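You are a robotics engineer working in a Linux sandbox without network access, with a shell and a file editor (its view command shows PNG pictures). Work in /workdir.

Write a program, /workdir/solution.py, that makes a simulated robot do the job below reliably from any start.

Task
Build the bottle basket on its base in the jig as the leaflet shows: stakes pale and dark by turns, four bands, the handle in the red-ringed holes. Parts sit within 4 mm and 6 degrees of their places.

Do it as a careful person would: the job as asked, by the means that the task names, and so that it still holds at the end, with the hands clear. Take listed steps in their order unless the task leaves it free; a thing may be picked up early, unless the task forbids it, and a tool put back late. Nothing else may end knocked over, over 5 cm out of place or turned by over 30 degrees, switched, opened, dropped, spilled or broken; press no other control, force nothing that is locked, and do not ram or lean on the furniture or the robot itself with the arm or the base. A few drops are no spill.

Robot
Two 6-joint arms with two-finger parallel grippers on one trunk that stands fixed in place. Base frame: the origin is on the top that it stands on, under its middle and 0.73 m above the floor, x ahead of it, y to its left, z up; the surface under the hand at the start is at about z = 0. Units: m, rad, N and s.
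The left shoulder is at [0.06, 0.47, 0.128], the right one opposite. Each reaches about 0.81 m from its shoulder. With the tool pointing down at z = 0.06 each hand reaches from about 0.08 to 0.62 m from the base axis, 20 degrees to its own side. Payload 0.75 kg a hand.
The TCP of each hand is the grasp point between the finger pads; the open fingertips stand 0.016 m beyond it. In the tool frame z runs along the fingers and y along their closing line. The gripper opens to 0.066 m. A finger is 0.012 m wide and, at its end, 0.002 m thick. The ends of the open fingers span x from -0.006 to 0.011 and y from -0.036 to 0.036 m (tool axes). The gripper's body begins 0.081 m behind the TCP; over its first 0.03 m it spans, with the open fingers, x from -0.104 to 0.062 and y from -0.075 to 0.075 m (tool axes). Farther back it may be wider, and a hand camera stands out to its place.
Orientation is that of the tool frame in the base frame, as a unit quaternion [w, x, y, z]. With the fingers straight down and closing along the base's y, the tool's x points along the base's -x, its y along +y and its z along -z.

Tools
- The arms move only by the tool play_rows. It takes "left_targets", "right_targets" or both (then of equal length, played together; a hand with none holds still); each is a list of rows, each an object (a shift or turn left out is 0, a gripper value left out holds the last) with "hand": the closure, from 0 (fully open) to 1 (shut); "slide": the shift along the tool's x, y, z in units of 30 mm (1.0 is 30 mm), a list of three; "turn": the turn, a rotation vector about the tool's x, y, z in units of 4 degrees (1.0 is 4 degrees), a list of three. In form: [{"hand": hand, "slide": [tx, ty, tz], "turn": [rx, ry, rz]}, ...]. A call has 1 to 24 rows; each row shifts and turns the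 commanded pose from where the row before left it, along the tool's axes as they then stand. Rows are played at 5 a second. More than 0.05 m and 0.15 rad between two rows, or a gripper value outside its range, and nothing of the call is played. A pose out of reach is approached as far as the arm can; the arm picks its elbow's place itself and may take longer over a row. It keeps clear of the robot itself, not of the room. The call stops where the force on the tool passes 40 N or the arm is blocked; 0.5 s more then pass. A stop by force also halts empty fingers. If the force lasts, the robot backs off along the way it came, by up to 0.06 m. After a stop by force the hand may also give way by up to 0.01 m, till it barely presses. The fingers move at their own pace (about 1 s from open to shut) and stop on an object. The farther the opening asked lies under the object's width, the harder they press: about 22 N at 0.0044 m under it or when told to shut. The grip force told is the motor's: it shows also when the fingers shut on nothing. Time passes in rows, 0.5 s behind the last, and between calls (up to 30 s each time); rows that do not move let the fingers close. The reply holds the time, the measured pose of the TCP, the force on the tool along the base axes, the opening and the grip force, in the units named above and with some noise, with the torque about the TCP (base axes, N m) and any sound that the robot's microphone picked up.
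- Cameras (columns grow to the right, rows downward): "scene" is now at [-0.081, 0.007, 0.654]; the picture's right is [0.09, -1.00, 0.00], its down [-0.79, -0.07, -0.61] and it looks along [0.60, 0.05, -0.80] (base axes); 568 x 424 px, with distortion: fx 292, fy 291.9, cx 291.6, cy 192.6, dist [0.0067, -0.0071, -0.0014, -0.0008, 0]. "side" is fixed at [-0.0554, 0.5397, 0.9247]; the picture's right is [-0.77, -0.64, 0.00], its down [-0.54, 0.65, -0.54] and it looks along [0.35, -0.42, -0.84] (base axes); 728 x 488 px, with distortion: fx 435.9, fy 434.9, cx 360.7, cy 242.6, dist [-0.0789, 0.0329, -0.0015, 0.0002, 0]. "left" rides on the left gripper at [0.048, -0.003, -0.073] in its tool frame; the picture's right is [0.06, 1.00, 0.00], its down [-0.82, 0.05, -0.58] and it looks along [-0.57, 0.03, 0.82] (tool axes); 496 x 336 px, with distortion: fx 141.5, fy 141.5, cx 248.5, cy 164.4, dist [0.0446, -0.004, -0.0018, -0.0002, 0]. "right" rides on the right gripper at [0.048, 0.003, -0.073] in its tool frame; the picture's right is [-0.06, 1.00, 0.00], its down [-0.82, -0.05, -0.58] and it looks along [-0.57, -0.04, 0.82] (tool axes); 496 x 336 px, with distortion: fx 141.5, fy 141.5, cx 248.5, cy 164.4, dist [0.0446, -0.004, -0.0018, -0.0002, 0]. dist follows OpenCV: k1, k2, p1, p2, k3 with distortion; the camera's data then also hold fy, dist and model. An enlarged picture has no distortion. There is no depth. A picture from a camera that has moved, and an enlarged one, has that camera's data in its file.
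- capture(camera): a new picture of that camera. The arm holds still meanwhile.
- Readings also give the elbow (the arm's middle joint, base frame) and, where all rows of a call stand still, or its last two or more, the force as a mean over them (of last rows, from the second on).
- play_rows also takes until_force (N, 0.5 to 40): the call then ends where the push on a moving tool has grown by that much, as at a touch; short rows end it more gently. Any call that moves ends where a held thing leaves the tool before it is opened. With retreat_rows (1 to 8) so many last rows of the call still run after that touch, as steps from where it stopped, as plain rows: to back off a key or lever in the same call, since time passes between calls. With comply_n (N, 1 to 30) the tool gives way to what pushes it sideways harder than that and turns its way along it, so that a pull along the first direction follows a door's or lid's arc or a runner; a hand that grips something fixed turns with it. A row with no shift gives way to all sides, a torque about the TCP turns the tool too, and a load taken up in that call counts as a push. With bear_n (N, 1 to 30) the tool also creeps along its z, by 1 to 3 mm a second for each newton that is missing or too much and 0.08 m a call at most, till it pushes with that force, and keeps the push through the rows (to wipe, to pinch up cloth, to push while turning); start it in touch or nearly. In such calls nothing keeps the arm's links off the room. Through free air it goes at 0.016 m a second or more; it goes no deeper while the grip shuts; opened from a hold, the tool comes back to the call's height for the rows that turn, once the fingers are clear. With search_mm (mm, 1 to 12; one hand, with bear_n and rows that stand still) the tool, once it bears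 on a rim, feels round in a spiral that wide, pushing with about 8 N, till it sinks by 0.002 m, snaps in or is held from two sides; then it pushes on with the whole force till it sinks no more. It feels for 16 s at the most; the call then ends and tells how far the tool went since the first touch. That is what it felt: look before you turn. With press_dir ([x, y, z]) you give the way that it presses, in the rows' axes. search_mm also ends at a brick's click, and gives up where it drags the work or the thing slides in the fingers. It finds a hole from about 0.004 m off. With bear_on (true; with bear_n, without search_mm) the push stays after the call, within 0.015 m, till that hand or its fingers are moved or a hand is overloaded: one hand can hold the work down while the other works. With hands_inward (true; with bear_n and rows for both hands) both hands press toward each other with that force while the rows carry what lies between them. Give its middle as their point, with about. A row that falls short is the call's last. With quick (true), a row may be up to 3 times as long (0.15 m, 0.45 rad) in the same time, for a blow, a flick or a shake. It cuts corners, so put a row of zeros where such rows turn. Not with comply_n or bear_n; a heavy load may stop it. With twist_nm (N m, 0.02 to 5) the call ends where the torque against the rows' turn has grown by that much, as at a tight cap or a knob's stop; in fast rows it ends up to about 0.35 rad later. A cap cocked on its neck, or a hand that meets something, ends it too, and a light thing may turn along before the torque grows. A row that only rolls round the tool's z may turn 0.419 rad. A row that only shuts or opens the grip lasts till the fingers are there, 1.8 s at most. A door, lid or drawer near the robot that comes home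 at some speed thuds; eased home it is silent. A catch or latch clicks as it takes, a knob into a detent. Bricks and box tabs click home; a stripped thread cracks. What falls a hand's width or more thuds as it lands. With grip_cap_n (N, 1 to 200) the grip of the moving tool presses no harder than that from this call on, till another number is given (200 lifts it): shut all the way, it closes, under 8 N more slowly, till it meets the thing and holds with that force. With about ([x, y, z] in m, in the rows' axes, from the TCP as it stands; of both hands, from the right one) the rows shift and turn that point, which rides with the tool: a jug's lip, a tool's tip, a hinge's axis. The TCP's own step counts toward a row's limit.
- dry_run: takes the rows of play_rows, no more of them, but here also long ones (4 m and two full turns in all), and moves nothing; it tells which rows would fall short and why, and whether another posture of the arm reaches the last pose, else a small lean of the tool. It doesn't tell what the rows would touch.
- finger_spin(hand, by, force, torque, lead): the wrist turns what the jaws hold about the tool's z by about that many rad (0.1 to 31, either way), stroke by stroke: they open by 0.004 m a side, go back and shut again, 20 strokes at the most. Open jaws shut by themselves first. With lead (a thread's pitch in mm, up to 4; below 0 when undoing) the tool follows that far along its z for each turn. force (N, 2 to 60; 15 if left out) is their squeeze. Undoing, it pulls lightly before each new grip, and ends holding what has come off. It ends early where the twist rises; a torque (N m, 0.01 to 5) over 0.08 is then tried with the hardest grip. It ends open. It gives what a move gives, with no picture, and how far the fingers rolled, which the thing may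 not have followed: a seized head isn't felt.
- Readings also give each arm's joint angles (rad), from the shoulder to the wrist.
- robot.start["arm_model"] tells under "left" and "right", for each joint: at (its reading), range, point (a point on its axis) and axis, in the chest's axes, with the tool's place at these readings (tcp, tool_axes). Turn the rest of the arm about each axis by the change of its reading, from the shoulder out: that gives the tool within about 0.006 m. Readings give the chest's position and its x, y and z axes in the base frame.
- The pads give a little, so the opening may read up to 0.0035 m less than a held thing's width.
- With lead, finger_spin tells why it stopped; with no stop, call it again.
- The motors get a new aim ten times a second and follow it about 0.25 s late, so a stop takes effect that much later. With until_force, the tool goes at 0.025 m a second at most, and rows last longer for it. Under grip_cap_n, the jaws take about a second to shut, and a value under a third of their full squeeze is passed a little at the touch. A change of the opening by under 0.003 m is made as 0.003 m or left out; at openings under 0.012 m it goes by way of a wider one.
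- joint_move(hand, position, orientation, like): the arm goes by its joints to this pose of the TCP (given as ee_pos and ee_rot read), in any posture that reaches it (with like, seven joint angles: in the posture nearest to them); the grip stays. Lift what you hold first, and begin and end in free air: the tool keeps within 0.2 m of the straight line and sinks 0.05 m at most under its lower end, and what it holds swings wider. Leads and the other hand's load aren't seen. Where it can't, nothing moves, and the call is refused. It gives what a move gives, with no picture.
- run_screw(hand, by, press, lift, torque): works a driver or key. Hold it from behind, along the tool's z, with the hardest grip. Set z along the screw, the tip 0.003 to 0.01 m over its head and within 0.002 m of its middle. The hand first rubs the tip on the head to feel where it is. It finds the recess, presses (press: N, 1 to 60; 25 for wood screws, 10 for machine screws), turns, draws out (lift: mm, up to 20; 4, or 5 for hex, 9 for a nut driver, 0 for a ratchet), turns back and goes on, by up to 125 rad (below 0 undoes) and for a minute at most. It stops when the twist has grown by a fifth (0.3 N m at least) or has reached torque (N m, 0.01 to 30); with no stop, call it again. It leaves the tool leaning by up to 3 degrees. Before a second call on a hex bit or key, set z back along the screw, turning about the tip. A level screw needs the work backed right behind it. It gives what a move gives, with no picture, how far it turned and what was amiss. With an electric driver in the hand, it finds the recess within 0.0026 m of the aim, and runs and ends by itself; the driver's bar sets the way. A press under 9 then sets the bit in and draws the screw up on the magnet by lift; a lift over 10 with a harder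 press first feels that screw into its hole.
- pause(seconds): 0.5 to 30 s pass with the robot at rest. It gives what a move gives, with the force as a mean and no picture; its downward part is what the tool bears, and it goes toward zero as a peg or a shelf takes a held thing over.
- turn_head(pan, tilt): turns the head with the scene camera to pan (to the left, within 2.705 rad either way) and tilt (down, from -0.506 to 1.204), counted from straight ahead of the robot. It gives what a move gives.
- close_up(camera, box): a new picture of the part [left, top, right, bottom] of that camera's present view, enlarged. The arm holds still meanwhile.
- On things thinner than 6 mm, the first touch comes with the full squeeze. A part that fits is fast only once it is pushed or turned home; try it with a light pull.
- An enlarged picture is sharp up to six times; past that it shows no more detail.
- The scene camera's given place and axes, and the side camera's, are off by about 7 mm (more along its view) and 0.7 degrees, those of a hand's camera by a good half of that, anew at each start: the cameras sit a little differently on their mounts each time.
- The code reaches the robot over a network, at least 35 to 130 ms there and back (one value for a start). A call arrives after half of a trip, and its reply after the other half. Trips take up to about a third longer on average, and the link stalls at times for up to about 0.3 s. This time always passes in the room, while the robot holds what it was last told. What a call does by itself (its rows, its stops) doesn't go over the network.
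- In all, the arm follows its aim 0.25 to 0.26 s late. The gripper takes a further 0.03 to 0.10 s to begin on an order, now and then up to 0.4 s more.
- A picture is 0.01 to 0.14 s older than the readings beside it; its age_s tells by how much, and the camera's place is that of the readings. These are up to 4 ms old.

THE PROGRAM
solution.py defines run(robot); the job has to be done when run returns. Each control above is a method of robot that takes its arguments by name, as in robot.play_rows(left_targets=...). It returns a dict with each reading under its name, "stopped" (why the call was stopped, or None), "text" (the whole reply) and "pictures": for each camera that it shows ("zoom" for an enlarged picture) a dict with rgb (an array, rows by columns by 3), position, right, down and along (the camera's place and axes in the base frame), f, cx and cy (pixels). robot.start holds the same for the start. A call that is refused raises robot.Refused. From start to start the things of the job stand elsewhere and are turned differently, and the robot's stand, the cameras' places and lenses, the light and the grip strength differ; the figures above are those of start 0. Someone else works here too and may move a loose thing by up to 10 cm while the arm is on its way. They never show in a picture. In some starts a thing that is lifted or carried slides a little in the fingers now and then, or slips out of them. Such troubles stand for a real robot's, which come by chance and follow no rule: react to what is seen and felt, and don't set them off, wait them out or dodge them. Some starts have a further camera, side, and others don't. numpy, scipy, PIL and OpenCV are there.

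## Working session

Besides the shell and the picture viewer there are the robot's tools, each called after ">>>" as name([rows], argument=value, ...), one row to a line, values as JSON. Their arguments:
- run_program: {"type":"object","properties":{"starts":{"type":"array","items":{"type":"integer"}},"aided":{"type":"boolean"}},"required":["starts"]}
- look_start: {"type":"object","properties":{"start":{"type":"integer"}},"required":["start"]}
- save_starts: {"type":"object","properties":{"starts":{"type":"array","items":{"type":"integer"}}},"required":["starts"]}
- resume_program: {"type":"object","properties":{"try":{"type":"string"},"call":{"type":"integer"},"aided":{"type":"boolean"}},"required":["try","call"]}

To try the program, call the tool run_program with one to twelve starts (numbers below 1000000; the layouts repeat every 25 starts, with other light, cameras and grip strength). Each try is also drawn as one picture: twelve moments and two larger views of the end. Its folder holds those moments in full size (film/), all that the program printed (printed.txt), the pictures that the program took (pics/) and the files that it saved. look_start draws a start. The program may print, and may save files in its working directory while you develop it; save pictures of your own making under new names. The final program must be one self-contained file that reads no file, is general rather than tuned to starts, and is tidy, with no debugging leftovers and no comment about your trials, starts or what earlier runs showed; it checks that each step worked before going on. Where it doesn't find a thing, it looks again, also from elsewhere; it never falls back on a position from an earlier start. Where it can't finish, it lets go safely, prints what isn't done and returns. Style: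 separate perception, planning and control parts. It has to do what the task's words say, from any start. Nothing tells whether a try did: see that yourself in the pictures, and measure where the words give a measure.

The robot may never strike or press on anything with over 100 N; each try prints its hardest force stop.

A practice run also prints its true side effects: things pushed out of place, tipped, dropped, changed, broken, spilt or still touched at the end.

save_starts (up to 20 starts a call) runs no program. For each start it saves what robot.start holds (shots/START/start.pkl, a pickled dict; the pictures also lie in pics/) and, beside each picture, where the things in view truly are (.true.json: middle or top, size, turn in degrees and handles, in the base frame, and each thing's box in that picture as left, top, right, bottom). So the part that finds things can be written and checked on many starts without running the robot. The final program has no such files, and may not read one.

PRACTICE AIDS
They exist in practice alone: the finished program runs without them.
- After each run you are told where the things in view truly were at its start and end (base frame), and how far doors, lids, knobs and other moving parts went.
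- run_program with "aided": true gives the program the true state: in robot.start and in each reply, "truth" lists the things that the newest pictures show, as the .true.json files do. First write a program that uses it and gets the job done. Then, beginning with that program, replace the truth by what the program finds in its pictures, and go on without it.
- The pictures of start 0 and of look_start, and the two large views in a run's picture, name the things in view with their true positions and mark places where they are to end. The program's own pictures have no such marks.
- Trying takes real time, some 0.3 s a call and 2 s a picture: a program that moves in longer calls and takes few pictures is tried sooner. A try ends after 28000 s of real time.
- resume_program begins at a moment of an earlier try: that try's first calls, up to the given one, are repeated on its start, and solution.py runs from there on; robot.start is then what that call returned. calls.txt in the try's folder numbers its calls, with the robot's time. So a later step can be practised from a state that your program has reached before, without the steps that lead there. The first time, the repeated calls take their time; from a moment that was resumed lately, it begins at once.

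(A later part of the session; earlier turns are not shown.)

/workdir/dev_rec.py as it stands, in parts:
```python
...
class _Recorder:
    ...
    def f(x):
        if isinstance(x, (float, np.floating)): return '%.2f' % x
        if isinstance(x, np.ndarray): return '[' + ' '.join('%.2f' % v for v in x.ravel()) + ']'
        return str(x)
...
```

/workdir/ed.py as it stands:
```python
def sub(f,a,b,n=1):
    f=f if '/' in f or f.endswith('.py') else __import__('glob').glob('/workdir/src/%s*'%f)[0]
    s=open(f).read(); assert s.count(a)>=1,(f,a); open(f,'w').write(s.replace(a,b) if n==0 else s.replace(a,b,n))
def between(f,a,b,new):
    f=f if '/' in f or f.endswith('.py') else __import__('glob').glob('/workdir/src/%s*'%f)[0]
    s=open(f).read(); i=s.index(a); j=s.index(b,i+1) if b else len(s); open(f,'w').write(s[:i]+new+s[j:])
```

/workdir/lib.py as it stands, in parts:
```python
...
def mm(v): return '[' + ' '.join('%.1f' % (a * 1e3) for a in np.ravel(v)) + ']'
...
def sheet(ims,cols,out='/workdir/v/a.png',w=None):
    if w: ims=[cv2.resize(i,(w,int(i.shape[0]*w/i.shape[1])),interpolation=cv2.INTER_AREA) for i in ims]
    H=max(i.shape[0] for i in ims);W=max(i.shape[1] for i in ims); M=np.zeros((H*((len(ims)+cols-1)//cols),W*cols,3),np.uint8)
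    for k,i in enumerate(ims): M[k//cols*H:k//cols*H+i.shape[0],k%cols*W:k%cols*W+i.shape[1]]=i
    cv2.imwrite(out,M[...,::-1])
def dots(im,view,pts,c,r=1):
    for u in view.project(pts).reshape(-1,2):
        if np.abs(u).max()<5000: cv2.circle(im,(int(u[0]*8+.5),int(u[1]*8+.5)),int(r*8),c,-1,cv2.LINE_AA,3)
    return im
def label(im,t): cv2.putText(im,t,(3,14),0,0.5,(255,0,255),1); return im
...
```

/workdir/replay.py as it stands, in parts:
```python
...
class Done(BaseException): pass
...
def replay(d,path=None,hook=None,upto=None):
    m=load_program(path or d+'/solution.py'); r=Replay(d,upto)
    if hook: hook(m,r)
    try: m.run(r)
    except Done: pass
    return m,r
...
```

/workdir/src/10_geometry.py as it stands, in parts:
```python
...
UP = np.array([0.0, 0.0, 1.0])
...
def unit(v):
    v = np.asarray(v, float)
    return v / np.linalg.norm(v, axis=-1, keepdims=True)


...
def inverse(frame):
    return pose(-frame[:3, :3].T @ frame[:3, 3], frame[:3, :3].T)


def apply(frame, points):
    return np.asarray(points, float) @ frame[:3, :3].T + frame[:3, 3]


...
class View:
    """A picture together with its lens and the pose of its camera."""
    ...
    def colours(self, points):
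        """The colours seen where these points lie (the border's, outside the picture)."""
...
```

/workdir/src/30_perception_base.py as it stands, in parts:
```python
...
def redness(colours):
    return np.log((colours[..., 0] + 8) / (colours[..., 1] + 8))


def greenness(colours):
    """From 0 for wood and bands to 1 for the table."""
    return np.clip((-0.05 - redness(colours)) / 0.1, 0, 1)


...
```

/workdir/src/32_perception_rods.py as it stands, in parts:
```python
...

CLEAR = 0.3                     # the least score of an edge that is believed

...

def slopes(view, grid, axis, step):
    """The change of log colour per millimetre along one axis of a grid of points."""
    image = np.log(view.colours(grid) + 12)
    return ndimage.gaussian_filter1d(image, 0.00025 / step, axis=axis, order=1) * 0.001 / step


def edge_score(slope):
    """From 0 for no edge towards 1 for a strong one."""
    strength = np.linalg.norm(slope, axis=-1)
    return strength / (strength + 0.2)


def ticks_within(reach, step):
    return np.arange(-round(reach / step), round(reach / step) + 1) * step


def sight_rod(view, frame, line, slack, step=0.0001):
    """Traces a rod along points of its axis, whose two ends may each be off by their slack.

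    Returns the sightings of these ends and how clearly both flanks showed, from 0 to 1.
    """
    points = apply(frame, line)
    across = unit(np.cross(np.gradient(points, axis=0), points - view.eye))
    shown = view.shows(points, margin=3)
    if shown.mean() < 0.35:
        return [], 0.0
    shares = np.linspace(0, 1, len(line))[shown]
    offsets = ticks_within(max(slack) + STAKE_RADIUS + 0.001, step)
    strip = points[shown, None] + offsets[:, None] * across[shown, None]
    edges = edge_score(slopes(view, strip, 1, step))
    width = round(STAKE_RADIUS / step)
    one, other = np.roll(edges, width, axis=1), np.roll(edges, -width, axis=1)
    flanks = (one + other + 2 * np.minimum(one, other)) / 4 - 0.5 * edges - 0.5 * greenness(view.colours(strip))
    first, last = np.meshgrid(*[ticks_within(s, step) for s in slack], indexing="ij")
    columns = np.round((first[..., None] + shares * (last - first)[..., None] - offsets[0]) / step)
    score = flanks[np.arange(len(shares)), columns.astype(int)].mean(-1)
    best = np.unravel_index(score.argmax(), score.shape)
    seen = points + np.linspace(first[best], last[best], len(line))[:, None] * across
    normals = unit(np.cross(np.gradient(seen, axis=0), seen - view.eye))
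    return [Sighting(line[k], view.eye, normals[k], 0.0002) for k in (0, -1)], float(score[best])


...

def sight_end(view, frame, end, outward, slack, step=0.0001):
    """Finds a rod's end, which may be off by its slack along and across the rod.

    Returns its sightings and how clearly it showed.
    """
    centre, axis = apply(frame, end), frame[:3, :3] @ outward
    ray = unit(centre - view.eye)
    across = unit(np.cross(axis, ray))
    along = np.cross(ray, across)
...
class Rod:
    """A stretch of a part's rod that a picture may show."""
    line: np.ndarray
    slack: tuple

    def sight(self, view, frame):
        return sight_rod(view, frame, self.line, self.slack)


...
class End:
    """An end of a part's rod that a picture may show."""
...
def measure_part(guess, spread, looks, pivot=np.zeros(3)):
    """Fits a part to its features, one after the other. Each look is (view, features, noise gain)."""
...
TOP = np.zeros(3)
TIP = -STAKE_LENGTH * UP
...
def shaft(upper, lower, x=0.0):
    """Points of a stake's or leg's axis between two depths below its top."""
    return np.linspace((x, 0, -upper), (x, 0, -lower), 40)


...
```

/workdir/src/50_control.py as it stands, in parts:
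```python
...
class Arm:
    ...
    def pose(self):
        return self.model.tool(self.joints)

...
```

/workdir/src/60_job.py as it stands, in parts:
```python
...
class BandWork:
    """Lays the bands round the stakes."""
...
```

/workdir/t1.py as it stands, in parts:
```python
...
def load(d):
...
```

View /workdir/v/a.png

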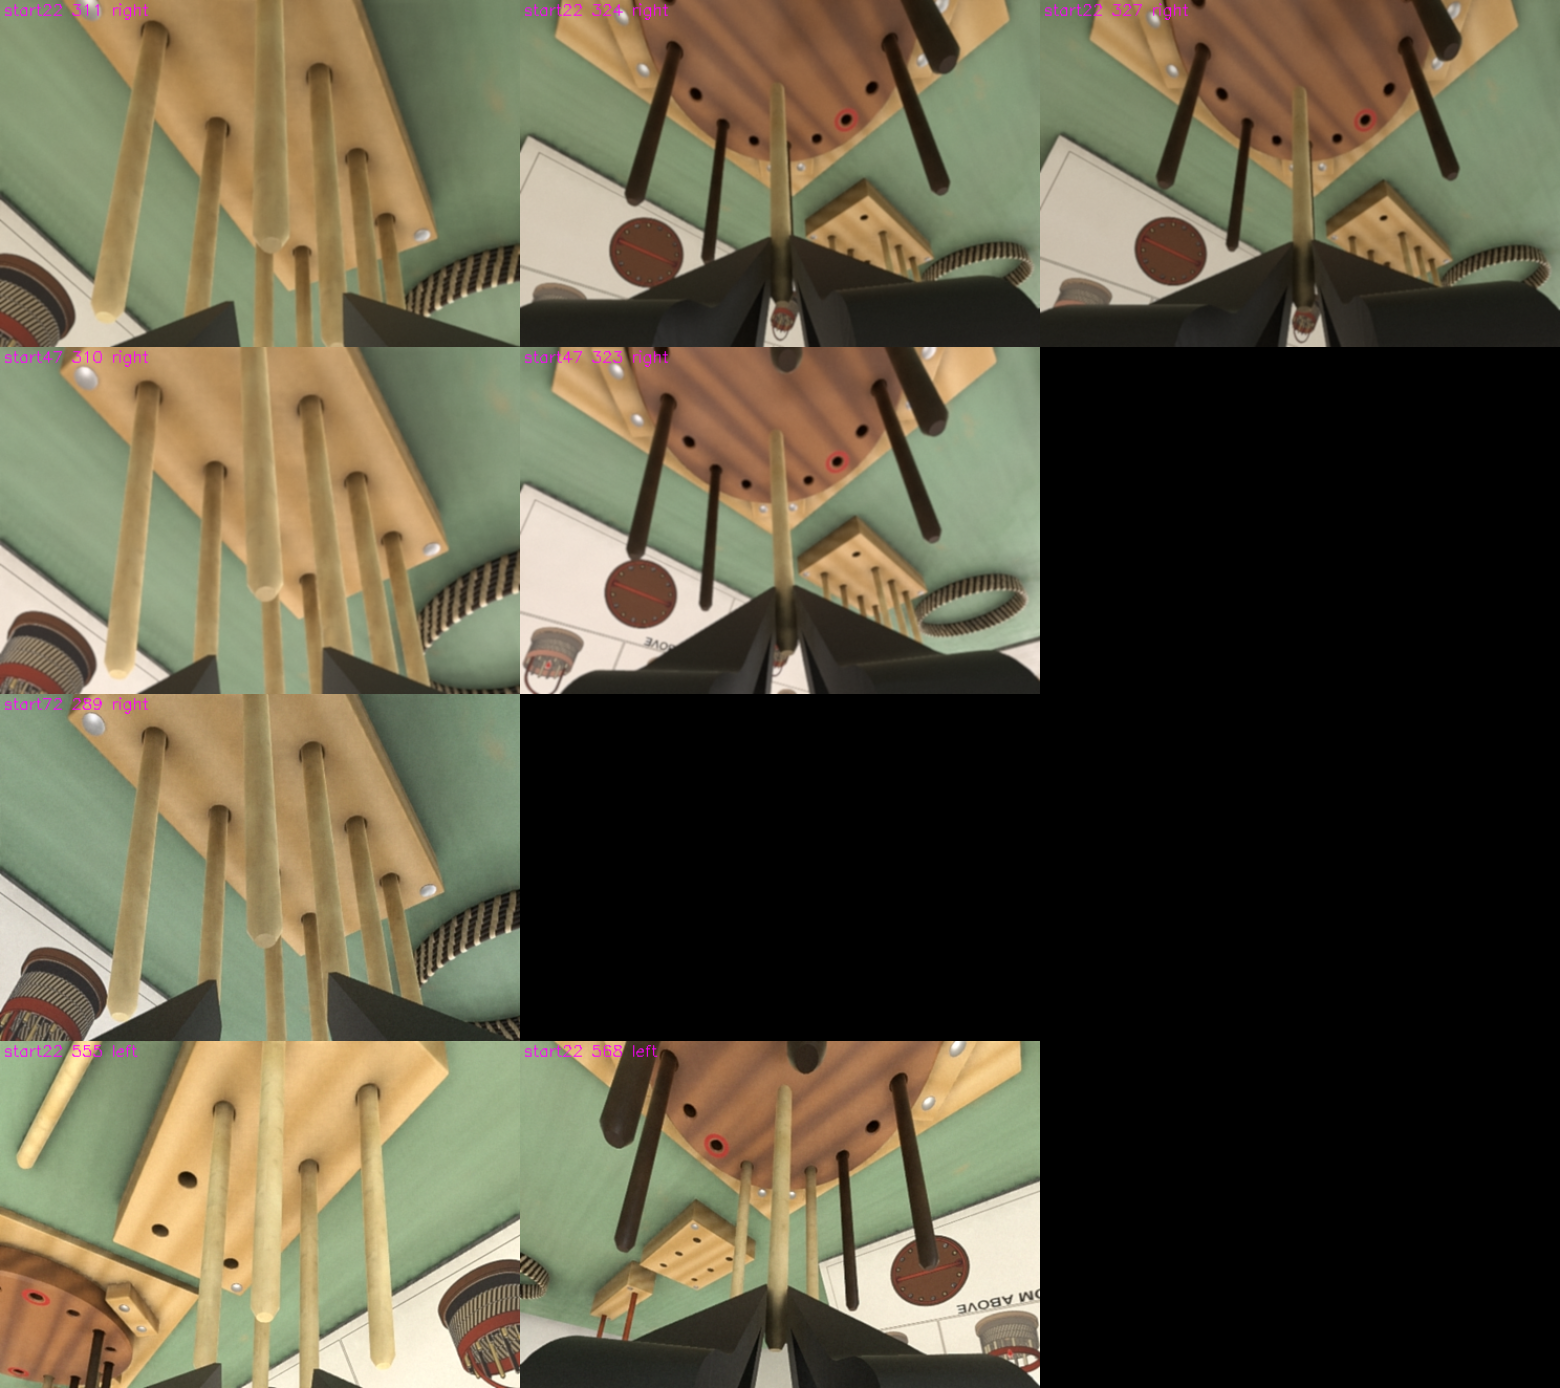

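```bash
cd /workdir && cat replay.py; sed -n 200,325p src/32*.py; cat q47.py
```

```text
import pickle,glob,cv2,sys,numpy as np
class Refused(Exception): pass
class Done(BaseException): pass
class Replay:
    replaying=True; Refused=Refused
    def __init__(s,d,upto=None):
        s.start,s.all=pickle.load(open(d+'/rec.pkl','rb')); s.log=[]; s.upto=upto or len(s.all)
        s.files=[f for f in sorted(glob.glob(d+'/pics/*.png'),key=lambda f:(int(f.split('/')[-1].split('_')[0]),f)) if not f.split('/')[-1].startswith('000')]
        s.index={}; k=0
        for i,(n,a,r) in enumerate(s.all):
            for c in sorted(r.get('pictures',{})): s.index[i,c]=s.files[k] if k<len(s.files) else None; k+=1
    def reply(s,i):
        n,a,r=s.all[i]; r=dict(r); r['pictures']={c:dict(p,rgb=cv2.imread(s.index[i,c])[:,:,::-1].copy()) for c,p in r.get('pictures',{}).items()}; return r
    def __getattr__(s,name):
        def call(**k):
            i=len(s.log)
            if i>=s.upto: raise Done()
            if s.all[i][0]!=name: print('DIVERGED at',i,name,s.all[i][0]); raise Done()
            s.log.append(s.all[i])
            if 'refused' in s.all[i][2]: raise Refused(s.all[i][2]['refused'])
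            return s.reply(i)
        return call
def load_program(path):
    g={'__name__':'sol'}; import types; m=types.ModuleType('sol'); sys.modules['sol']=m; exec(compile(open(path).read(),path,'exec'),m.__dict__); return m
def replay(d,path=None,hook=None,upto=None):
    m=load_program(path or d+'/solution.py'); r=Replay(d,upto)
    if hook: hook(m,r)
    try: m.run(r)
    except Done: pass
    return m,r
if __name__=='__main__': replay(sys.argv[1],sys.argv[2] if len(sys.argv)>2 else None)
    "pale": lambda colours: 3 * np.log(colours[..., 0] + 30) - 2 * np.log(colours[..., 2] + 30),
    "handle": redness,
}
UPRIGHT_HEIGHTS = {             # from and to which height a rod shows, and where it must not
    "dark": (0.032, 0.128, (0.006, 0.016, 0.139, 0.148)),
    "pale": (0.050, 0.128, (0.139, 0.148)),
    "handle": (0.040, 0.130, (0.015, 0.026)),
}
UPRIGHT_PATTERNS = {
    "dark": np.array([(x, y, 0) for x in (-0.5, 0.5) for y in (-1, 0, 1)]) * (*RACK_PITCH, 0),
    "pale": np.array([(x, y, 0) for x in (-0.5, 0.5) for y in (-1.5, -0.5, 0.5, 1.5)]) * (*RACK_PITCH, 0),
    "handle": np.array([(0, -HOLE_CIRCLE, 0), (0, HOLE_CIRCLE, 0)]),
}


def ridge_score(view, points, along, shade):
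    """From 0 to 1, how much these points look like the middle of a rod that runs along these ways."""
    aside = 1.8 * STAKE_RADIUS * unit(np.cross(along, points - view.eye))
    middle, left, right = (SHADES[shade](view.colours(points + k * aside)) for k in (0, -1, 1))
    return np.clip((middle - np.maximum(left, right)) / 0.25, 0, 1) * view.shows(points)


def search_held_handle(views, guess, closing):
    """The handle's frame, roughly. It may have slid in the fingers and turned about their closing line."""
    line = np.vstack([arch(60, 180, 16), shaft(0.005, 0.13, HANDLE_SPAN)[::2]])
    tries = np.array(list(itertools.product(ticks_within(0.4, 0.015), ticks_within(0.3, 0.025),
                                            ticks_within(0.015, 0.003))))
    tilts = Rotation.from_rotvec(np.outer(tries[:, 0], closing @ guess[:3, :3]))
    turns = (tilts * Rotation.from_rotvec(np.outer(tries[:, 1], UP))).as_matrix()
    points = apply(guess, (line + tries[:, 2, None, None] * UP) @ turns.transpose(0, 2, 1))
    score = sum(ridge_score(view, points, np.gradient(points, axis=1), "handle").mean(1) for view in views)
    best = (score - 0.1 * np.linalg.norm(tries / np.abs(tries).max(0), axis=1)).argmax()
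    return guess @ pose(rotation=turns[best]) @ pose(tries[best, 2] * UP)


def upright_score(view, grid, shade, heights):
    """For each place of a level grid, how much it looks as if a rod of this shade stood there."""
    return sum(ridge_score(view, at_height(grid, z), UP, shade) for z in heights) / len(heights)


def top_score(view, tops):
    """For each of these neighbouring points, how clearly the outline of a stake's top shows there."""
    ray = unit(tops.mean((0, 1)) - view.eye)
    across = unit(np.cross(UP, ray))
    along = np.cross(ray, across)
    points, normals = (rows[4:-4:2] @ np.array([along, across]) for rows in end_outline(UP @ along))
    inner, outer = (np.log([view.colours(tops + p) + 12 for p in points + by * normals]) for by in (-0.0008, 0.0008))
    return edge_score((outer - inner) / 1.6).mean(0)


def upright_map(view, grid, shade):
    """For each place of a level grid, how much it looks like the foot of a rod in a wooden holder."""
    step = grid[1, 0, 0] - grid[0, 0, 0]
    low, high, beyond = UPRIGHT_HEIGHTS[shade]
    score = upright_score(view, grid, shade, np.linspace(low, high, 9)) \
        - 0.4 * upright_score(view, grid, shade, beyond)
    on_wood = redness(view.colours(at_height(grid, RACK_TOP))) > np.median(redness(view.colours(grid))) + 0.2
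    score += 0.3 * mean_around(on_wood, 0, 0.012 / step)
    if shade in STAKE_HOLES and step < 0.002:
        score += 3 * top_score(view, at_height(grid, RACK_FLOOR + STAKE_LENGTH))
    return ndimage.uniform_filter(ndimage.maximum_filter(score, size=2 if step > 0.002 else 3), size=3)


def find_uprights(view, shade, centre, reach, step):
    """The feet of the stakes in a full rack, or of the handle in its block, and a score."""
    pattern, centre = UPRIGHT_PATTERNS[shade], level(centre)
    grid = level_grid(centre, reach + np.linalg.norm(pattern, axis=1).max(), step)
    score, within = upright_map(view, grid, shade), np.abs(grid - centre).max(-1) <= reach
    best = (-np.inf, None)
    for angle in np.radians(np.arange(-90, 90, 3)):
        offsets = pattern @ turn(angle * UP).T
        total = within * sum(ndimage.shift(score, -np.round(offset[:2] / step), order=0) for offset in offsets)
        peak = np.unravel_index(total.argmax(), total.shape)
        if total[peak] > best[0]:
            best = (total[peak], grid[peak] + offsets)
    return best[1], best[0] / len(pattern)


def find_racked_stake(view, frame):
    """Measures the upright stake that stands nearest to this frame."""
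    def merit(found):
        return found.shows() + found.scores.min() - 8 * np.linalg.norm(found.frame[:3, 3] - frame[:3, 3])

    looks = [(view, [Rod(shaft(0.006, 0.08), (0.006, 0.005)), End(TOP, UP, (0.006, 0.001))], 1)]
    guesses = itertools.product(ticks_within(0.012, 0.006), ticks_within(0.007, 0.007), [0.0])
    spread = (0.004, 0.004, 0.001, 0.015, 0.015, 0.001)
    return max((measure_part(frame @ pose(guess), spread, looks) for guess in guesses), key=merit)


def find_stake_top(view, hole, shade, wood, step=0.00015):
    """Where the top of a stake is that stands loosely in this hole, and how clearly it showed."""
    centre = at_height(hole, STAKE_TOP)
    ray = unit(centre - view.eye)
    across = unit(np.cross(UP, ray))
    along = np.cross(ray, across)
    lengths, widths = ticks_within(0.028, step), ticks_within(0.014, step)
    grid = centre + lengths[:, None, None] * along + widths[:, None] * across
    lengthwise, crosswise = slopes(view, grid, 0, step), slopes(view, grid, 1, step)
    colours = view.colours(grid)
    brightness = np.log((colours[..., 1] + 10) / (wood[1] + 10)) * (1 if shade == "pale" else -1)
    likeness = np.clip(brightness / 0.2, -1, 1) - 2 * greenness(colours)
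    leans = level_grid((0, 0, 0), 0.009, 0.0003).reshape(-1, 3)
    leans = leans[np.linalg.norm(leans, axis=1) < 0.009]

    def cells(points):
        shares = 1 + points[:, 0] / (UP @ along) / STAKE_LENGTH
        rows = points[:, 0] + np.outer(leans @ along, shares) - lengths[0]
        columns = points[:, 1] + np.outer(leans @ across, shares) - widths[0]
        return np.round(rows / step).astype(int), np.round(columns / step).astype(int)

    def edges_at(points, normals):
        where = cells(points)
        return edge_score(lengthwise[where] * normals[:, :1] + crosswise[where] * normals[:, 1:]).mean(1)

    shaft = np.linspace(-0.010, -0.004, 8)
    flanks = np.array([(a, side * STAKE_RADIUS) for a in shaft for side in (-1, 1)])
    inside = np.array([(a, side * 0.002) for a in (*shaft, -0.003, -0.002) for side in (-1, 0, 1)])
    score = 0.6 * edges_at(*end_outline(UP @ along)) \
        + 0.4 * edges_at(flanks, np.tile([0.0, 1.0], (len(flanks), 1))) \
        - 0.3 * edges_at(inside[:-6], np.tile([1.0, 0.0], (len(inside) - 6, 1))) \
        + 0.3 * (likeness[cells(inside)].mean(1) - 1)
    return centre + leans[score.argmax()], float(score.max())
import re,glob,sys,numpy as np
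T=''.join(open(f).read() for p in sys.argv[1:] for f in glob.glob('runs/%s*/notes.txt'%p))
def show(n,v): v=np.sort(np.array(v,float),axis=0); print(n,len(v),'low',v[:4].T.tolist(),'median',np.median(v,0),'high',v[-2:].T.tolist())
N=r'(-?[\d.]+)'
show('seated',re.findall(r'seated \[[^]]*\] '+N,T))
show('lying',re.findall(r'lying \[[^]]*\] '+N,T))
show('bandheld',re.findall(r'held \[[^]]*\] \[[^]]*\] '+N+r' \[[^]]*\] \[[^]]*\] '+N,T))
show('racked',re.findall(r'racked \[[^]]*\] \[%s %s\] %s op'%(N,N,N),T))
show('stakeheld',re.findall(r'held \[[^]]*\] \[%s %s %s\] %s (?:lu|AGAIN)'%(N,N,N,N),T))
show('slid',re.findall(r'slid \[%s\] \[%s\]'%(N,N),T))
show('standing',re.findall(r'standing \[[^]]*\] \[%s %s %s %s\] %s'%((N,)*5),T))
show('hheld',re.findall(r'held \[[^]]*\] \[%s %s %s %s %s %s %s\] %s'%((N,)*8),T))
show('hseen',re.findall(r'seen \[%s %s\] \[%s %s\]'%((N,)*4),T))
show('check',re.findall(r'check \[[^]]*\] \[%s %s %s\] %s'%((N,)*4),T))
show('op',re.findall(r' op %s'%N,T))
print('UNSEEN',T.count('UNSEEN'),'NONUDGE',T.count('NONUDGE'),'CAUGHT',T.count('CAUGHT'))
from collections import Counter
print(Counter(len(re.findall('AGAIN',s)) for s in re.split(r'lu \d+|let go|\n',T) if 'held' in s))
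```

```bash
cd /workdir && mkdir -p dump && cat > q55.py <<'E'
import sys,pickle,io,contextlib,numpy as np
from replay import *
for d in sys.argv[1:]:
    out=[]
    def hook(m,r):
        mp,fr=m.measure_part,m.find_racked_stake; inside=[0]
        def f2(view,frame):
            inside[0]=1; res=fr(view,frame); inside[0]=0
            out.append(('racked',len(r.log),view.picture,view.frame,frame,res.frame,res.scores,res.misfit)); return res
        def m2(guess,spread,looks,pivot=np.zeros(3)):
            res=mp(guess,spread,looks,pivot)
            if not inside[0] and len(looks)==1 and len(looks[0][1])==3 and isinstance(looks[0][1][2],m.End):
                v=looks[0][0]; out.append(('held',len(r.log),v.picture,v.frame,guess,res.frame,res.scores,res.misfit))
            return res
        m.measure_part,m.find_racked_stake=m2,f2
        def stop(*a): raise Done()
        m.BandWork.set_next=stop
    with contextlib.redirect_stdout(io.StringIO()) as s: replay('runs/'+d,hook=hook)
    print(d,len(out),'DIVERGED' in s.getvalue(),flush=True); pickle.dump(out,open('dump/%s.pkl'%d,'wb'))
E
export OMP_NUM_THREADS=1 OPENBLAS_NUM_THREADS=1
(python3 q55.py 041_start22 041_start47 038_start51 038_start59 038_start60 038_start61 038_start62 038_start63 > /tmp/a.txt 2>&1 &
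python3 q55.py 041_start72 041_start97 038_start64 038_start65 038_start66 038_start67 038_start68 038_start69 > /tmp/b.txt 2>&1; wait); cat /tmp/a.txt /tmp/b.txt
```

```text
041_start22 59 False
041_start47 51 False
038_start51 39 False
038_start59 39 False
038_start60 39 False
038_start61 35 False
038_start62 39 False
038_start63 41 False
041_start72 52 False
041_start97 42 False
038_start64 42 False
038_start65 35 False
038_start66 29 False
038_start67 34 False
038_start68 39 False
038_start69 38 False
```

```bash
cd /workdir && cat > q56.py <<'E'
from lib import *
D=[(f.split('/')[-1][:-4],)+r for f in sorted(glob.glob('dump/*.pkl')) for r in pickle.load(open(f,'rb'))]
if __name__=='__main__':
    ims=[]
    for d,kind,n,pic,vf,guess,res,sc,mis in D:
        if kind!='racked': continue
        off=(inverse(guess)@res)[:3,3]
        if (abs(off[1])>0.005 or abs(off[0])>0.0055 or mis>2.4) and sc.min()>0.3:
            v=View(pic,vf); im=pic['rgb'].copy()
            dots(im,v,apply(guess,shaft(0,0.1)[::4]),(255,0,0),1.5); dots(im,v,apply(res,shaft(0,0.1)[::4]),(0,0,255),1.5)
            ims.append(label(im,'%s %d %s %.2f %.2f %.1f'%(d[-7:],n,mm(off),*sc,mis)))
    print(len(ims)); sheet(ims[:12],3,w=496)
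E
python3 q56.py
```

```text
9
```

View /workdir/v/a.png

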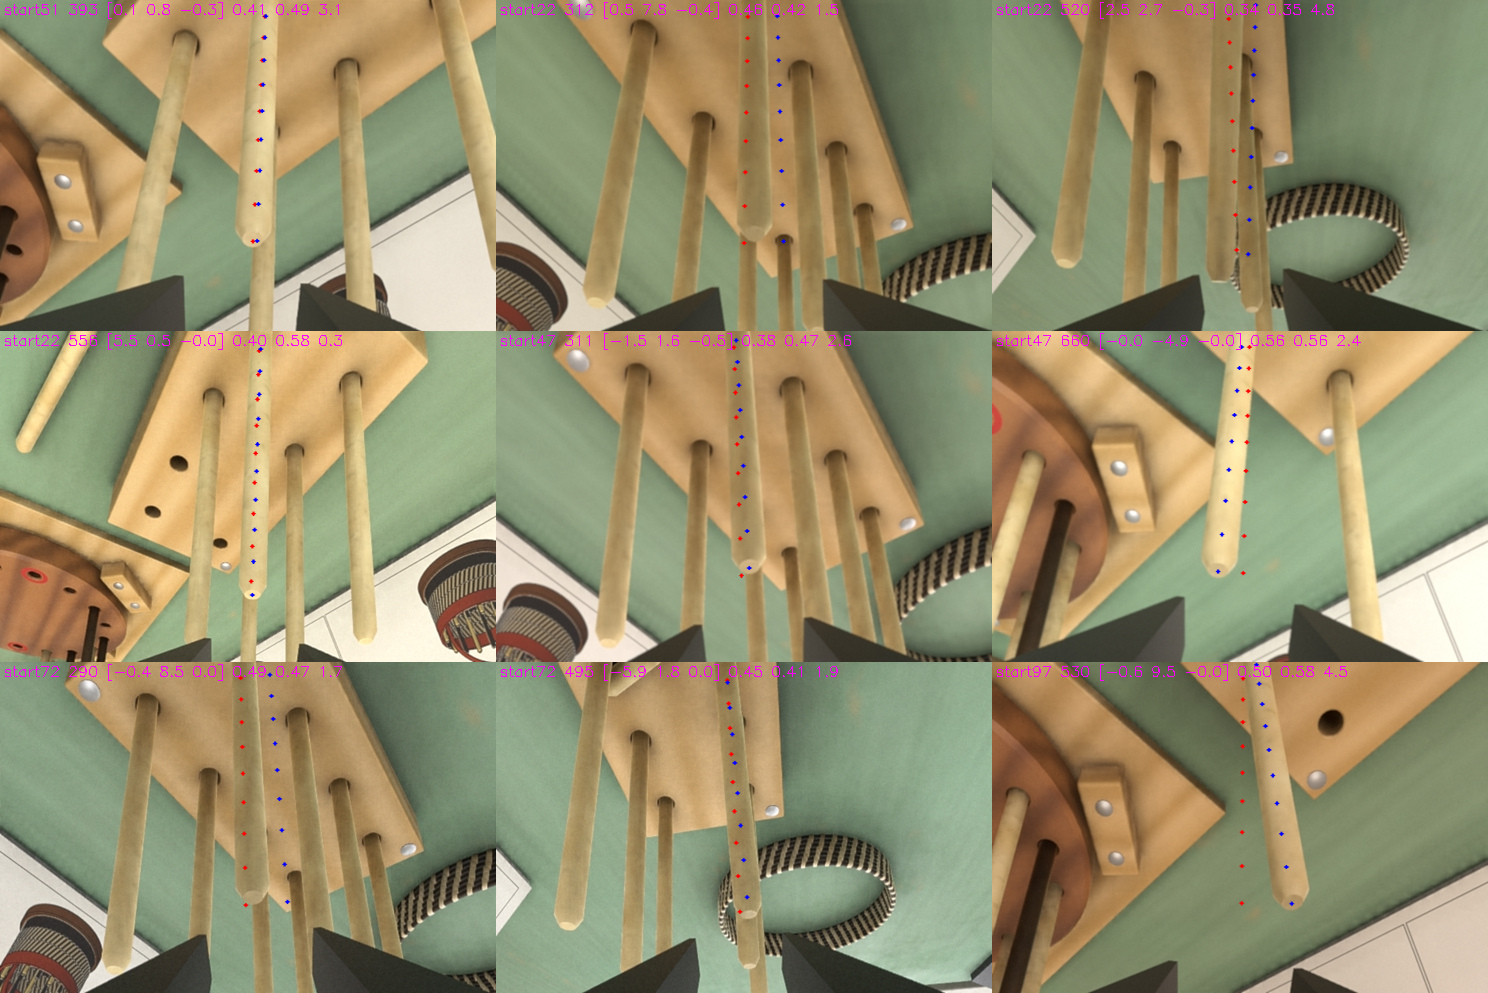

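```bash
cd /workdir && cat > q57.py <<'E'
from q56 import *
print('held: log colour of tip minus beyond')
for d,kind,n,pic,vf,guess,res,sc,mis in D:
    if kind!='held': continue
    v=View(pic,vf); tip=apply(res,TIP); ray=unit(tip-v.eye); across=unit(np.cross(-res[:3,2],ray)); along=np.cross(ray,across)
    g=lambda a:np.log(v.colours(np.array([[tip+x*along+y*across for x in a for y in (-0.001,0,0.001)]]))[0]+12).mean(0)
    a,b=g((-0.004,-0.003,-0.002)),g((0.004,0.005,0.006))
    if a[1]>4.5 and (sc[2]<0.42 or n%11==0): print(d,n,sc.round(2),(a-b).round(2),np.exp(a).round())
E
python3 q57.py | awk 'NR%2==1' | head -60
```

```text
held: log colour of tip minus beyond
038_start51 440 [0.56 0.73 0.67] [0.28 0.49 0.48] [221. 194. 141.]
038_start60 319 [0.64 0.64 0.64] [0.21 0.39 0.33] [142. 133.  98.]
038_start61 297 [0.66 0.68 0.59] [0.18 0.36 0.29] [181. 153. 105.]
038_start63 341 [0.66 0.69 0.58] [0.17 0.35 0.32] [191. 174. 126.]
038_start64 351 [0.65 0.43 0.41] [0.16 0.31 0.2 ] [182. 154. 106.]
038_start66 451 [0.61 0.44 0.54] [0.12 0.28 0.21] [162. 134.  91.]
038_start67 501 [0.48 0.52 0.41] [0.13 0.3  0.25] [176. 143.  98.]
038_start69 407 [0.58 0.63 0.54] [0.26 0.43 0.32] [187. 156. 105.]
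041_start22 328 [0.56 0.45 0.18] [-0.08  0.04 -0.08] [133. 106.  69.]
041_start22 334 [0.52 0.43 0.14] [-0.16 -0.05 -0.14] [129. 102.  67.]
041_start22 499 [0.65 0.4  0.32] [-0.22 -0.08 -0.16] [130. 105.  68.]
041_start22 505 [0.6  0.39 0.32] [-0.23 -0.11 -0.19] [132. 105.  69.]
041_start22 536 [0.69 0.46 0.21] [-0.18 -0.02 -0.1 ] [130. 107.  69.]
041_start22 569 [0.55 0.53 0.41] [0.   0.19 0.17] [177. 154. 108.]
041_start22 770 [0.65 0.42 0.36] [-0.01  0.16  0.12] [198. 169. 115.]
041_start47 327 [0.59 0.41 0.25] [-0.07  0.03 -0.04] [149. 116.  80.]
041_start47 333 [0.58 0.41 0.1 ] [-0.14 -0.06 -0.12] [150. 114.  80.]
041_start47 372 [0.71 0.38 0.06] [-0.15 -0.03 -0.11] [161. 129.  88.]
041_start47 378 [0.64 0.38 0.21] [-0.23 -0.13 -0.21] [144. 113.  76.]
041_start47 384 [0.69 0.4  0.18] [-0.18 -0.07 -0.14] [155. 122.  83.]
041_start47 418 [0.71 0.41 0.14] [-0.04  0.1  -0.04] [155. 125.  83.]
041_start47 673 [0.54 0.42 0.38] [0.06 0.23 0.2 ] [183. 158. 112.]
041_start72 306 [0.59 0.5  0.27] [-0.01  0.11 -0.03] [148. 122.  84.]
041_start72 312 [0.61 0.49 0.17] [-0.1  -0.   -0.12] [146. 118.  80.]
041_start72 470 [0.62 0.46 0.33] [-0.21 -0.07 -0.17] [124. 104.  71.]
041_start72 511 [0.56 0.55 0.27] [0.07 0.08 0.04] [163. 119.  90.]
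041_start72 517 [0.52 0.5  0.24] [-0.15 -0.15 -0.13] [138. 101.  78.]
041_start72 550 [0.59 0.62 0.38] [0.07 0.26 0.24] [173. 147. 101.]
041_start72 666 [0.71 0.59 0.42] [0.1  0.29 0.26] [168. 141.  95.]
041_start97 288 [0.64 0.54 0.27] [-0.15 -0.05 -0.14] [133. 107.  71.]
041_start97 294 [0.59 0.44 0.38] [-0.16 -0.07 -0.17] [140. 111.  74.]
041_start97 300 [0.64 0.45 0.28] [-0.15 -0.06 -0.16] [134. 106.  71.]
```

```bash
cd /workdir && cp -r src old/src_v8 && cat > e9.py <<'E'
from ed import *
sub('32','''def slopes(view, grid, axis, step):
    """The change of log colour per millimetre along one axis of a grid of points."""
    image = np.log(view.colours(grid) + 12)
    return ndimage.gaussian_filter1d(image, 0.00025 / step, axis=axis, order=1) * 0.001 / step
''','''def tones(colours, hue_gain=1.0):
    """Log colours, with differences between greenish and reddish hues weighed by the gain."""
    logs, hue = np.log(colours + 12), unit([-1, 2, -1]).astype(np.float32)
    return logs + (hue_gain - 1) * (logs @ hue)[..., None] * hue


def slopes(image, axis, step):
    """The change per millimetre along one axis of an image whose pixels lie a step apart."""
    return ndimage.gaussian_filter1d(image, 0.00025 / step, axis=axis, order=1) * 0.001 / step
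''')
sub('32','edges = edge_score(slopes(view, strip, 1, step))','colours = view.colours(strip)\n    edges = edge_score(slopes(tones(colours, HG[0]), 1, step))')
sub('32','0.5 * greenness(view.colours(strip))','0.5 * greenness(colours)')
sub('32','def sight_end(view, frame, end, outward, slack, step=0.0001):','def sight_end(view, frame, end, outward, slack, hue_gain, step=0.0001):')
sub('32','''    grid = centre + lengths[:, None, None] * along + widths[:, None] * across
    lengthwise, crosswise = slopes(view, grid, 0, step), slopes(view, grid, 1, step)
    shifts = np.array(list(itertools.product(*[ticks_within(s, step) for s in slack])))

    colours = view.colours(grid)
    tint, shade = redness(colours), np.log(colours + 12)
''','''    colours = view.colours(centre + lengths[:, None, None] * along + widths[:, None] * across)
    tint, shade = redness(colours), tones(colours, hue_gain)
    lengthwise, crosswise = slopes(shade, 0, step), slopes(shade, 1, step)
    shifts = np.array(list(itertools.product(*[ticks_within(s, step) for s in slack])))
''')
sub('32','''    slack: tuple

    def sight(self, view, frame):
        return sight_end(view, frame, self.point, self.outward, self.slack)''','''    slack: tuple
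    hue_gain: float = 1.0

    def sight(self, view, frame):
        return sight_end(view, frame, self.point, self.outward, self.slack, self.hue_gain)''')
sub('32','''    grid = centre + lengths[:, None, None] * along + widths[:, None] * across
    lengthwise, crosswise = slopes(view, grid, 0, step), slopes(view, grid, 1, step)
    colours = view.colours(grid)
''','''    colours = view.colours(centre + lengths[:, None, None] * along + widths[:, None] * across)
    lengthwise, crosswise = (slopes(tones(colours), axis, step) for axis in (0, 1))
''')
sub('32','CLEAR = 0.3 ','HG = [1.0]\nCLEAR = 0.3 ')
E
python3 e9.py; grep -n "slopes(" src/*; cat > q58.py <<'E'
from q56 import *
import lib
rows=[]
for d,kind,n,pic,vf,guess,res,sc,mis in D:
    if kind!='held': continue
    v=View(pic,vf); r=[]
    for g in (1,2,3,4):
        f=[End(TOP, UP, (0.008, 0.002)), Rod(shaft(0.07, 0.11), (0.004, 0.006)),End(TIP, -UP, (0.016, 0.0006),g)]
        s=measure_part(guess, (0.001, 0.001, 0.004, 0.02, 0.05, 0.001), [(v, f, 1)], -0.022*UP)
        r.append((s.scores[2],(apply(inverse(guess)@s.frame,TIP)-TIP)[0]*1e3))
    pale=np.log(v.colours(apply(res,shaft(0.06,0.1))[None])[0]+12).mean(0)[1]>4.4
    rows.append((d,n,pale,np.array(r)))
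pickle.dump(rows,open('/tmp/rows.pkl','wb'))
for pale in (False,True):
    A=np.array([r for d,n,p,r in rows if p==pale and r[0,0]>0.4])
    print('pale' if pale else 'dark',len(A),'score med',np.median(A[:,:,0],0),'min',A[:,:,0].min(0),'dx mean',(A[:,:,1]-A[:,:1,1]).mean(0),'sd',(A[:,:,1]-A[:,:1,1]).std(0),'max',np.abs(A[:,:,1]-A[:,:1,1]).max(0))
for d,n,p,r in rows:
    if r[0,0]<=0.4: print(d,n,p,r[:,0].round(2),r[:,1].round(1))
E
python3 q58.py
```

```text
src/32_perception_rods.py:42:def slopes(image, axis, step):
src/32_perception_rods.py:71:    edges = edge_score(slopes(tones(colours, HG[0]), 1, step))
src/32_perception_rods.py:111:    lengthwise, crosswise = slopes(shade, 0, step), slopes(shade, 1, step)
src/32_perception_rods.py:303:    lengthwise, crosswise = (slopes(tones(colours), axis, step) for axis in (0, 1))
src/34_perception_bands.py:59:    one, other = (edge_score(slopes(view, middle + (side * half[:, None] * across)[:, None], 2, step).mean(0))
dark 189 score med [0.6295 0.6242 0.6182 0.6056] min [0.521  0.5126 0.5016 0.4922] dx mean [0.     0.001  0.0043 0.004 ] sd [0.     0.0735 0.0886 0.1127] max [0.     0.3178 0.3175 0.3288]
pale 175 score med [0.5644 0.5649 0.5687 0.5731] min [0.4017 0.419  0.4378 0.4546] dx mean [ 0.     -0.0025 -0.0073 -0.0104] sd [0.     0.0354 0.0592 0.0701] max [0.     0.2115 0.3134 0.3128]
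041_start22 325 True [0.12 0.37 0.45 0.48] [-0.3  2.7  2.7  2.7]
041_start22 328 True [0.18 0.39 0.43 0.47] [-0.2  2.8  2.8  2.8]
041_start22 331 True [0.16 0.33 0.41 0.44] [0.1 3.8 3.9 3.9]
041_start22 334 True [0.14 0.31 0.38 0.42] [-0.2  3.2  3.2  2.9]
041_start22 337 True [0.13 0.36 0.48 0.5 ] [-0.2  2.9  2.7  2.7]
041_start22 499 True [0.32 0.35 0.38 0.41] [1.6 1.6 1.6 1.6]
041_start22 502 True [0.16 0.31 0.36 0.4 ] [-0.   0.1  1.2  0.1]
041_start22 505 True [0.32 0.35 0.38 0.41] [1.6 1.6 1.6 1.6]
041_start22 533 True [0.27 0.32 0.37 0.42] [ 0.5 -1.  -1.  -1. ]
041_start22 536 True [0.21 0.33 0.38 0.42] [ 0.1 -1.3 -1.2 -1.2]
041_start22 539 True [0.35 0.38 0.41 0.44] [-1.1 -1.1 -1.1 -1.1]
041_start22 770 True [0.36 0.42 0.45 0.48] [-1.3 -1.4 -1.4 -1.4]
041_start47 324 True [0.11 0.29 0.4  0.44] [0.  0.  4.2 4.2]
041_start47 327 True [0.25 0.44 0.49 0.52] [0.  3.9 3.9 3.9]
041_start47 330 True [0.08 0.25 0.36 0.4 ] [0.  0.  4.4 4.5]
041_start47 333 True [0.1  0.27 0.38 0.42] [-0.  -0.   4.1  4.1]
041_start47 336 True [0.28 0.39 0.43 0.47] [0. 4. 4. 4.]
041_start47 372 True [0.06 0.24 0.33 0.36] [0.1 0.1 3.  3. ]
041_start47 375 True [0.17 0.34 0.39 0.43] [0.1 2.8 2.8 2.8]
041_start47 378 True [0.21 0.25 0.33 0.35] [0.1 0.1 5.1 4.8]
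041_start47 381 True [0.21 0.27 0.31 0.36] [0.  0.  2.6 2.6]
041_start47 384 True [0.18 0.22 0.33 0.36] [0.1 0.1 3.1 3.1]
041_start47 415 True [0.28 0.34 0.39 0.42] [0.1 0.8 1.1 0.8]
041_start47 418 True [0.14 0.34 0.4  0.44] [0.  0.6 0.6 0.6]
041_start47 421 True [0.32 0.37 0.41 0.45] [1.2 1.2 0.9 0.9]
041_start47 673 True [0.38 0.41 0.44 0.47] [-1.2 -1.2 -1.2 -1.2]
041_start72 303 True [0.22 0.35 0.39 0.42] [0.  2.8 3.8 2.9]
041_start72 306 True [0.27 0.46 0.49 0.52] [-0.   2.5  2.5  2.5]
041_start72 309 True [0.26 0.4  0.43 0.45] [-0.   2.7  2.8  2.8]
041_start72 312 True [0.17 0.35 0.42 0.44] [-0.   2.4  2.7  2.7]
041_start72 315 True [0.14 0.36 0.45 0.46] [-0.   2.6  2.4  2.5]
041_start72 470 True [0.33 0.37 0.41 0.42] [0.4 0.3 0.3 0.3]
041_start72 508 True [0.18 0.38 0.42 0.45] [-0.1  6.2  6.2  6.2]
041_start72 511 True [0.27 0.36 0.39 0.41] [0.  6.7 6.7 6.6]
041_start72 514 True [0.32 0.35 0.37 0.4 ] [6.2 6.2 6.2 6.5]
041_start72 517 True [0.24 0.44 0.47 0.49] [-0.2  6.6  6.6  6.8]
041_start72 520 True [0.33 0.35 0.37 0.4 ] [6.8 8.5 6.8 6.8]
041_start72 550 True [0.38 0.4  0.42 0.45] [-0.5 -0.5 -0.6 -0.6]
041_start72 699 True [0.31 0.35 0.38 0.41] [-1.7 -1.7 -1.7 -1.7]
041_start97 288 True [0.27 0.43 0.51 0.52] [0.3 2.9 3.3 3. ]
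041_start97 291 True [0.21 0.42 0.53 0.56] [0.2 2.9 2.9 2.9]
041_start97 294 True [0.38 0.43 0.46 0.49] [2.8 2.9 2.9 2.9]
041_start97 297 True [0.29 0.45 0.53 0.56] [0.2 3.1 3.1 3.1]
041_start97 300 True [0.28 0.41 0.48 0.51] [0.1 2.8 3.1 3.1]
```

```bash
cd /workdir && sed -n 48,66p src/34*.py; cat > q59.py <<'E'
from q56 import *
import sys
def cands(view,frame,hr,he):
    HG[0]=hr
    looks = [(view, [Rod(shaft(0.006, 0.08), (0.006, 0.005)), End(TOP, UP, (0.006, 0.001),he)], 1)]
    guesses = itertools.product(ticks_within(0.012, 0.006), ticks_within(0.007, 0.007), [0.0])
    spread = (0.004, 0.004, 0.001, 0.015, 0.015, 0.001)
    return [(m.scores,m.misfit,(inverse(frame)@m.frame)[:3,3]) for m in (measure_part(frame @ pose(guess), spread, looks) for guess in guesses)]
part=int(sys.argv[1]); out=[]
R=[r for r in D if r[1]=='racked']
for d,kind,n,pic,vf,guess,res,sc,mis in R[part::2]:
    v=View(pic,vf)
    out.append((d,n,(inverse(guess)@res)[:3,3],sc,{k:cands(v,guess,*k) for k in ((1,1),(3,3))}))
pickle.dump(out,open('/tmp/rk%d.pkl'%part,'wb'))
E
export OMP_NUM_THREADS=1 OPENBLAS_NUM_THREADS=1; time (python3 q59.py 0 & python3 q59.py 1; wait)
```

```text
    if not seen.any():
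        return np.zeros((0, 3)), np.zeros((0, 3)), np.zeros((0, len(offsets)))
    places, points = places[seen], points[seen]
    outward, up = unit(level(places)) @ frame[:3, :3].T, frame[:3, 2]
    tangent = np.cross(up, outward)
    across = unit(np.cross(tangent, points - view.eye))
    half = np.abs(across @ up) * (BAND_HEIGHT - BAND_WALL) / 2 + BAND_WALL / 2
    along = np.linspace(-0.004, 0.004, 9)[:, None, None, None]
    middle = points[:, None] + offsets[:, None] * across[:, None] + along * tangent[:, None] \
        - along ** 2 / (2 * BAND_RADIUS) * outward[:, None]
    step = offsets[1] - offsets[0]
    one, other = (edge_score(slopes(view, middle + (side * half[:, None] * across)[:, None], 2, step).mean(0))
                  for side in (-1, 1))
    return places, across, (one + other + np.minimum(one, other)) / 3


def fit_band(views, guess, pivot, spread, blockers=()):
    """The pose of a band near the guess, and how clearly its wall showed, from 0 to 1.

real	1m52.704s
user	3m7.129s
sys	0m30.750s
```

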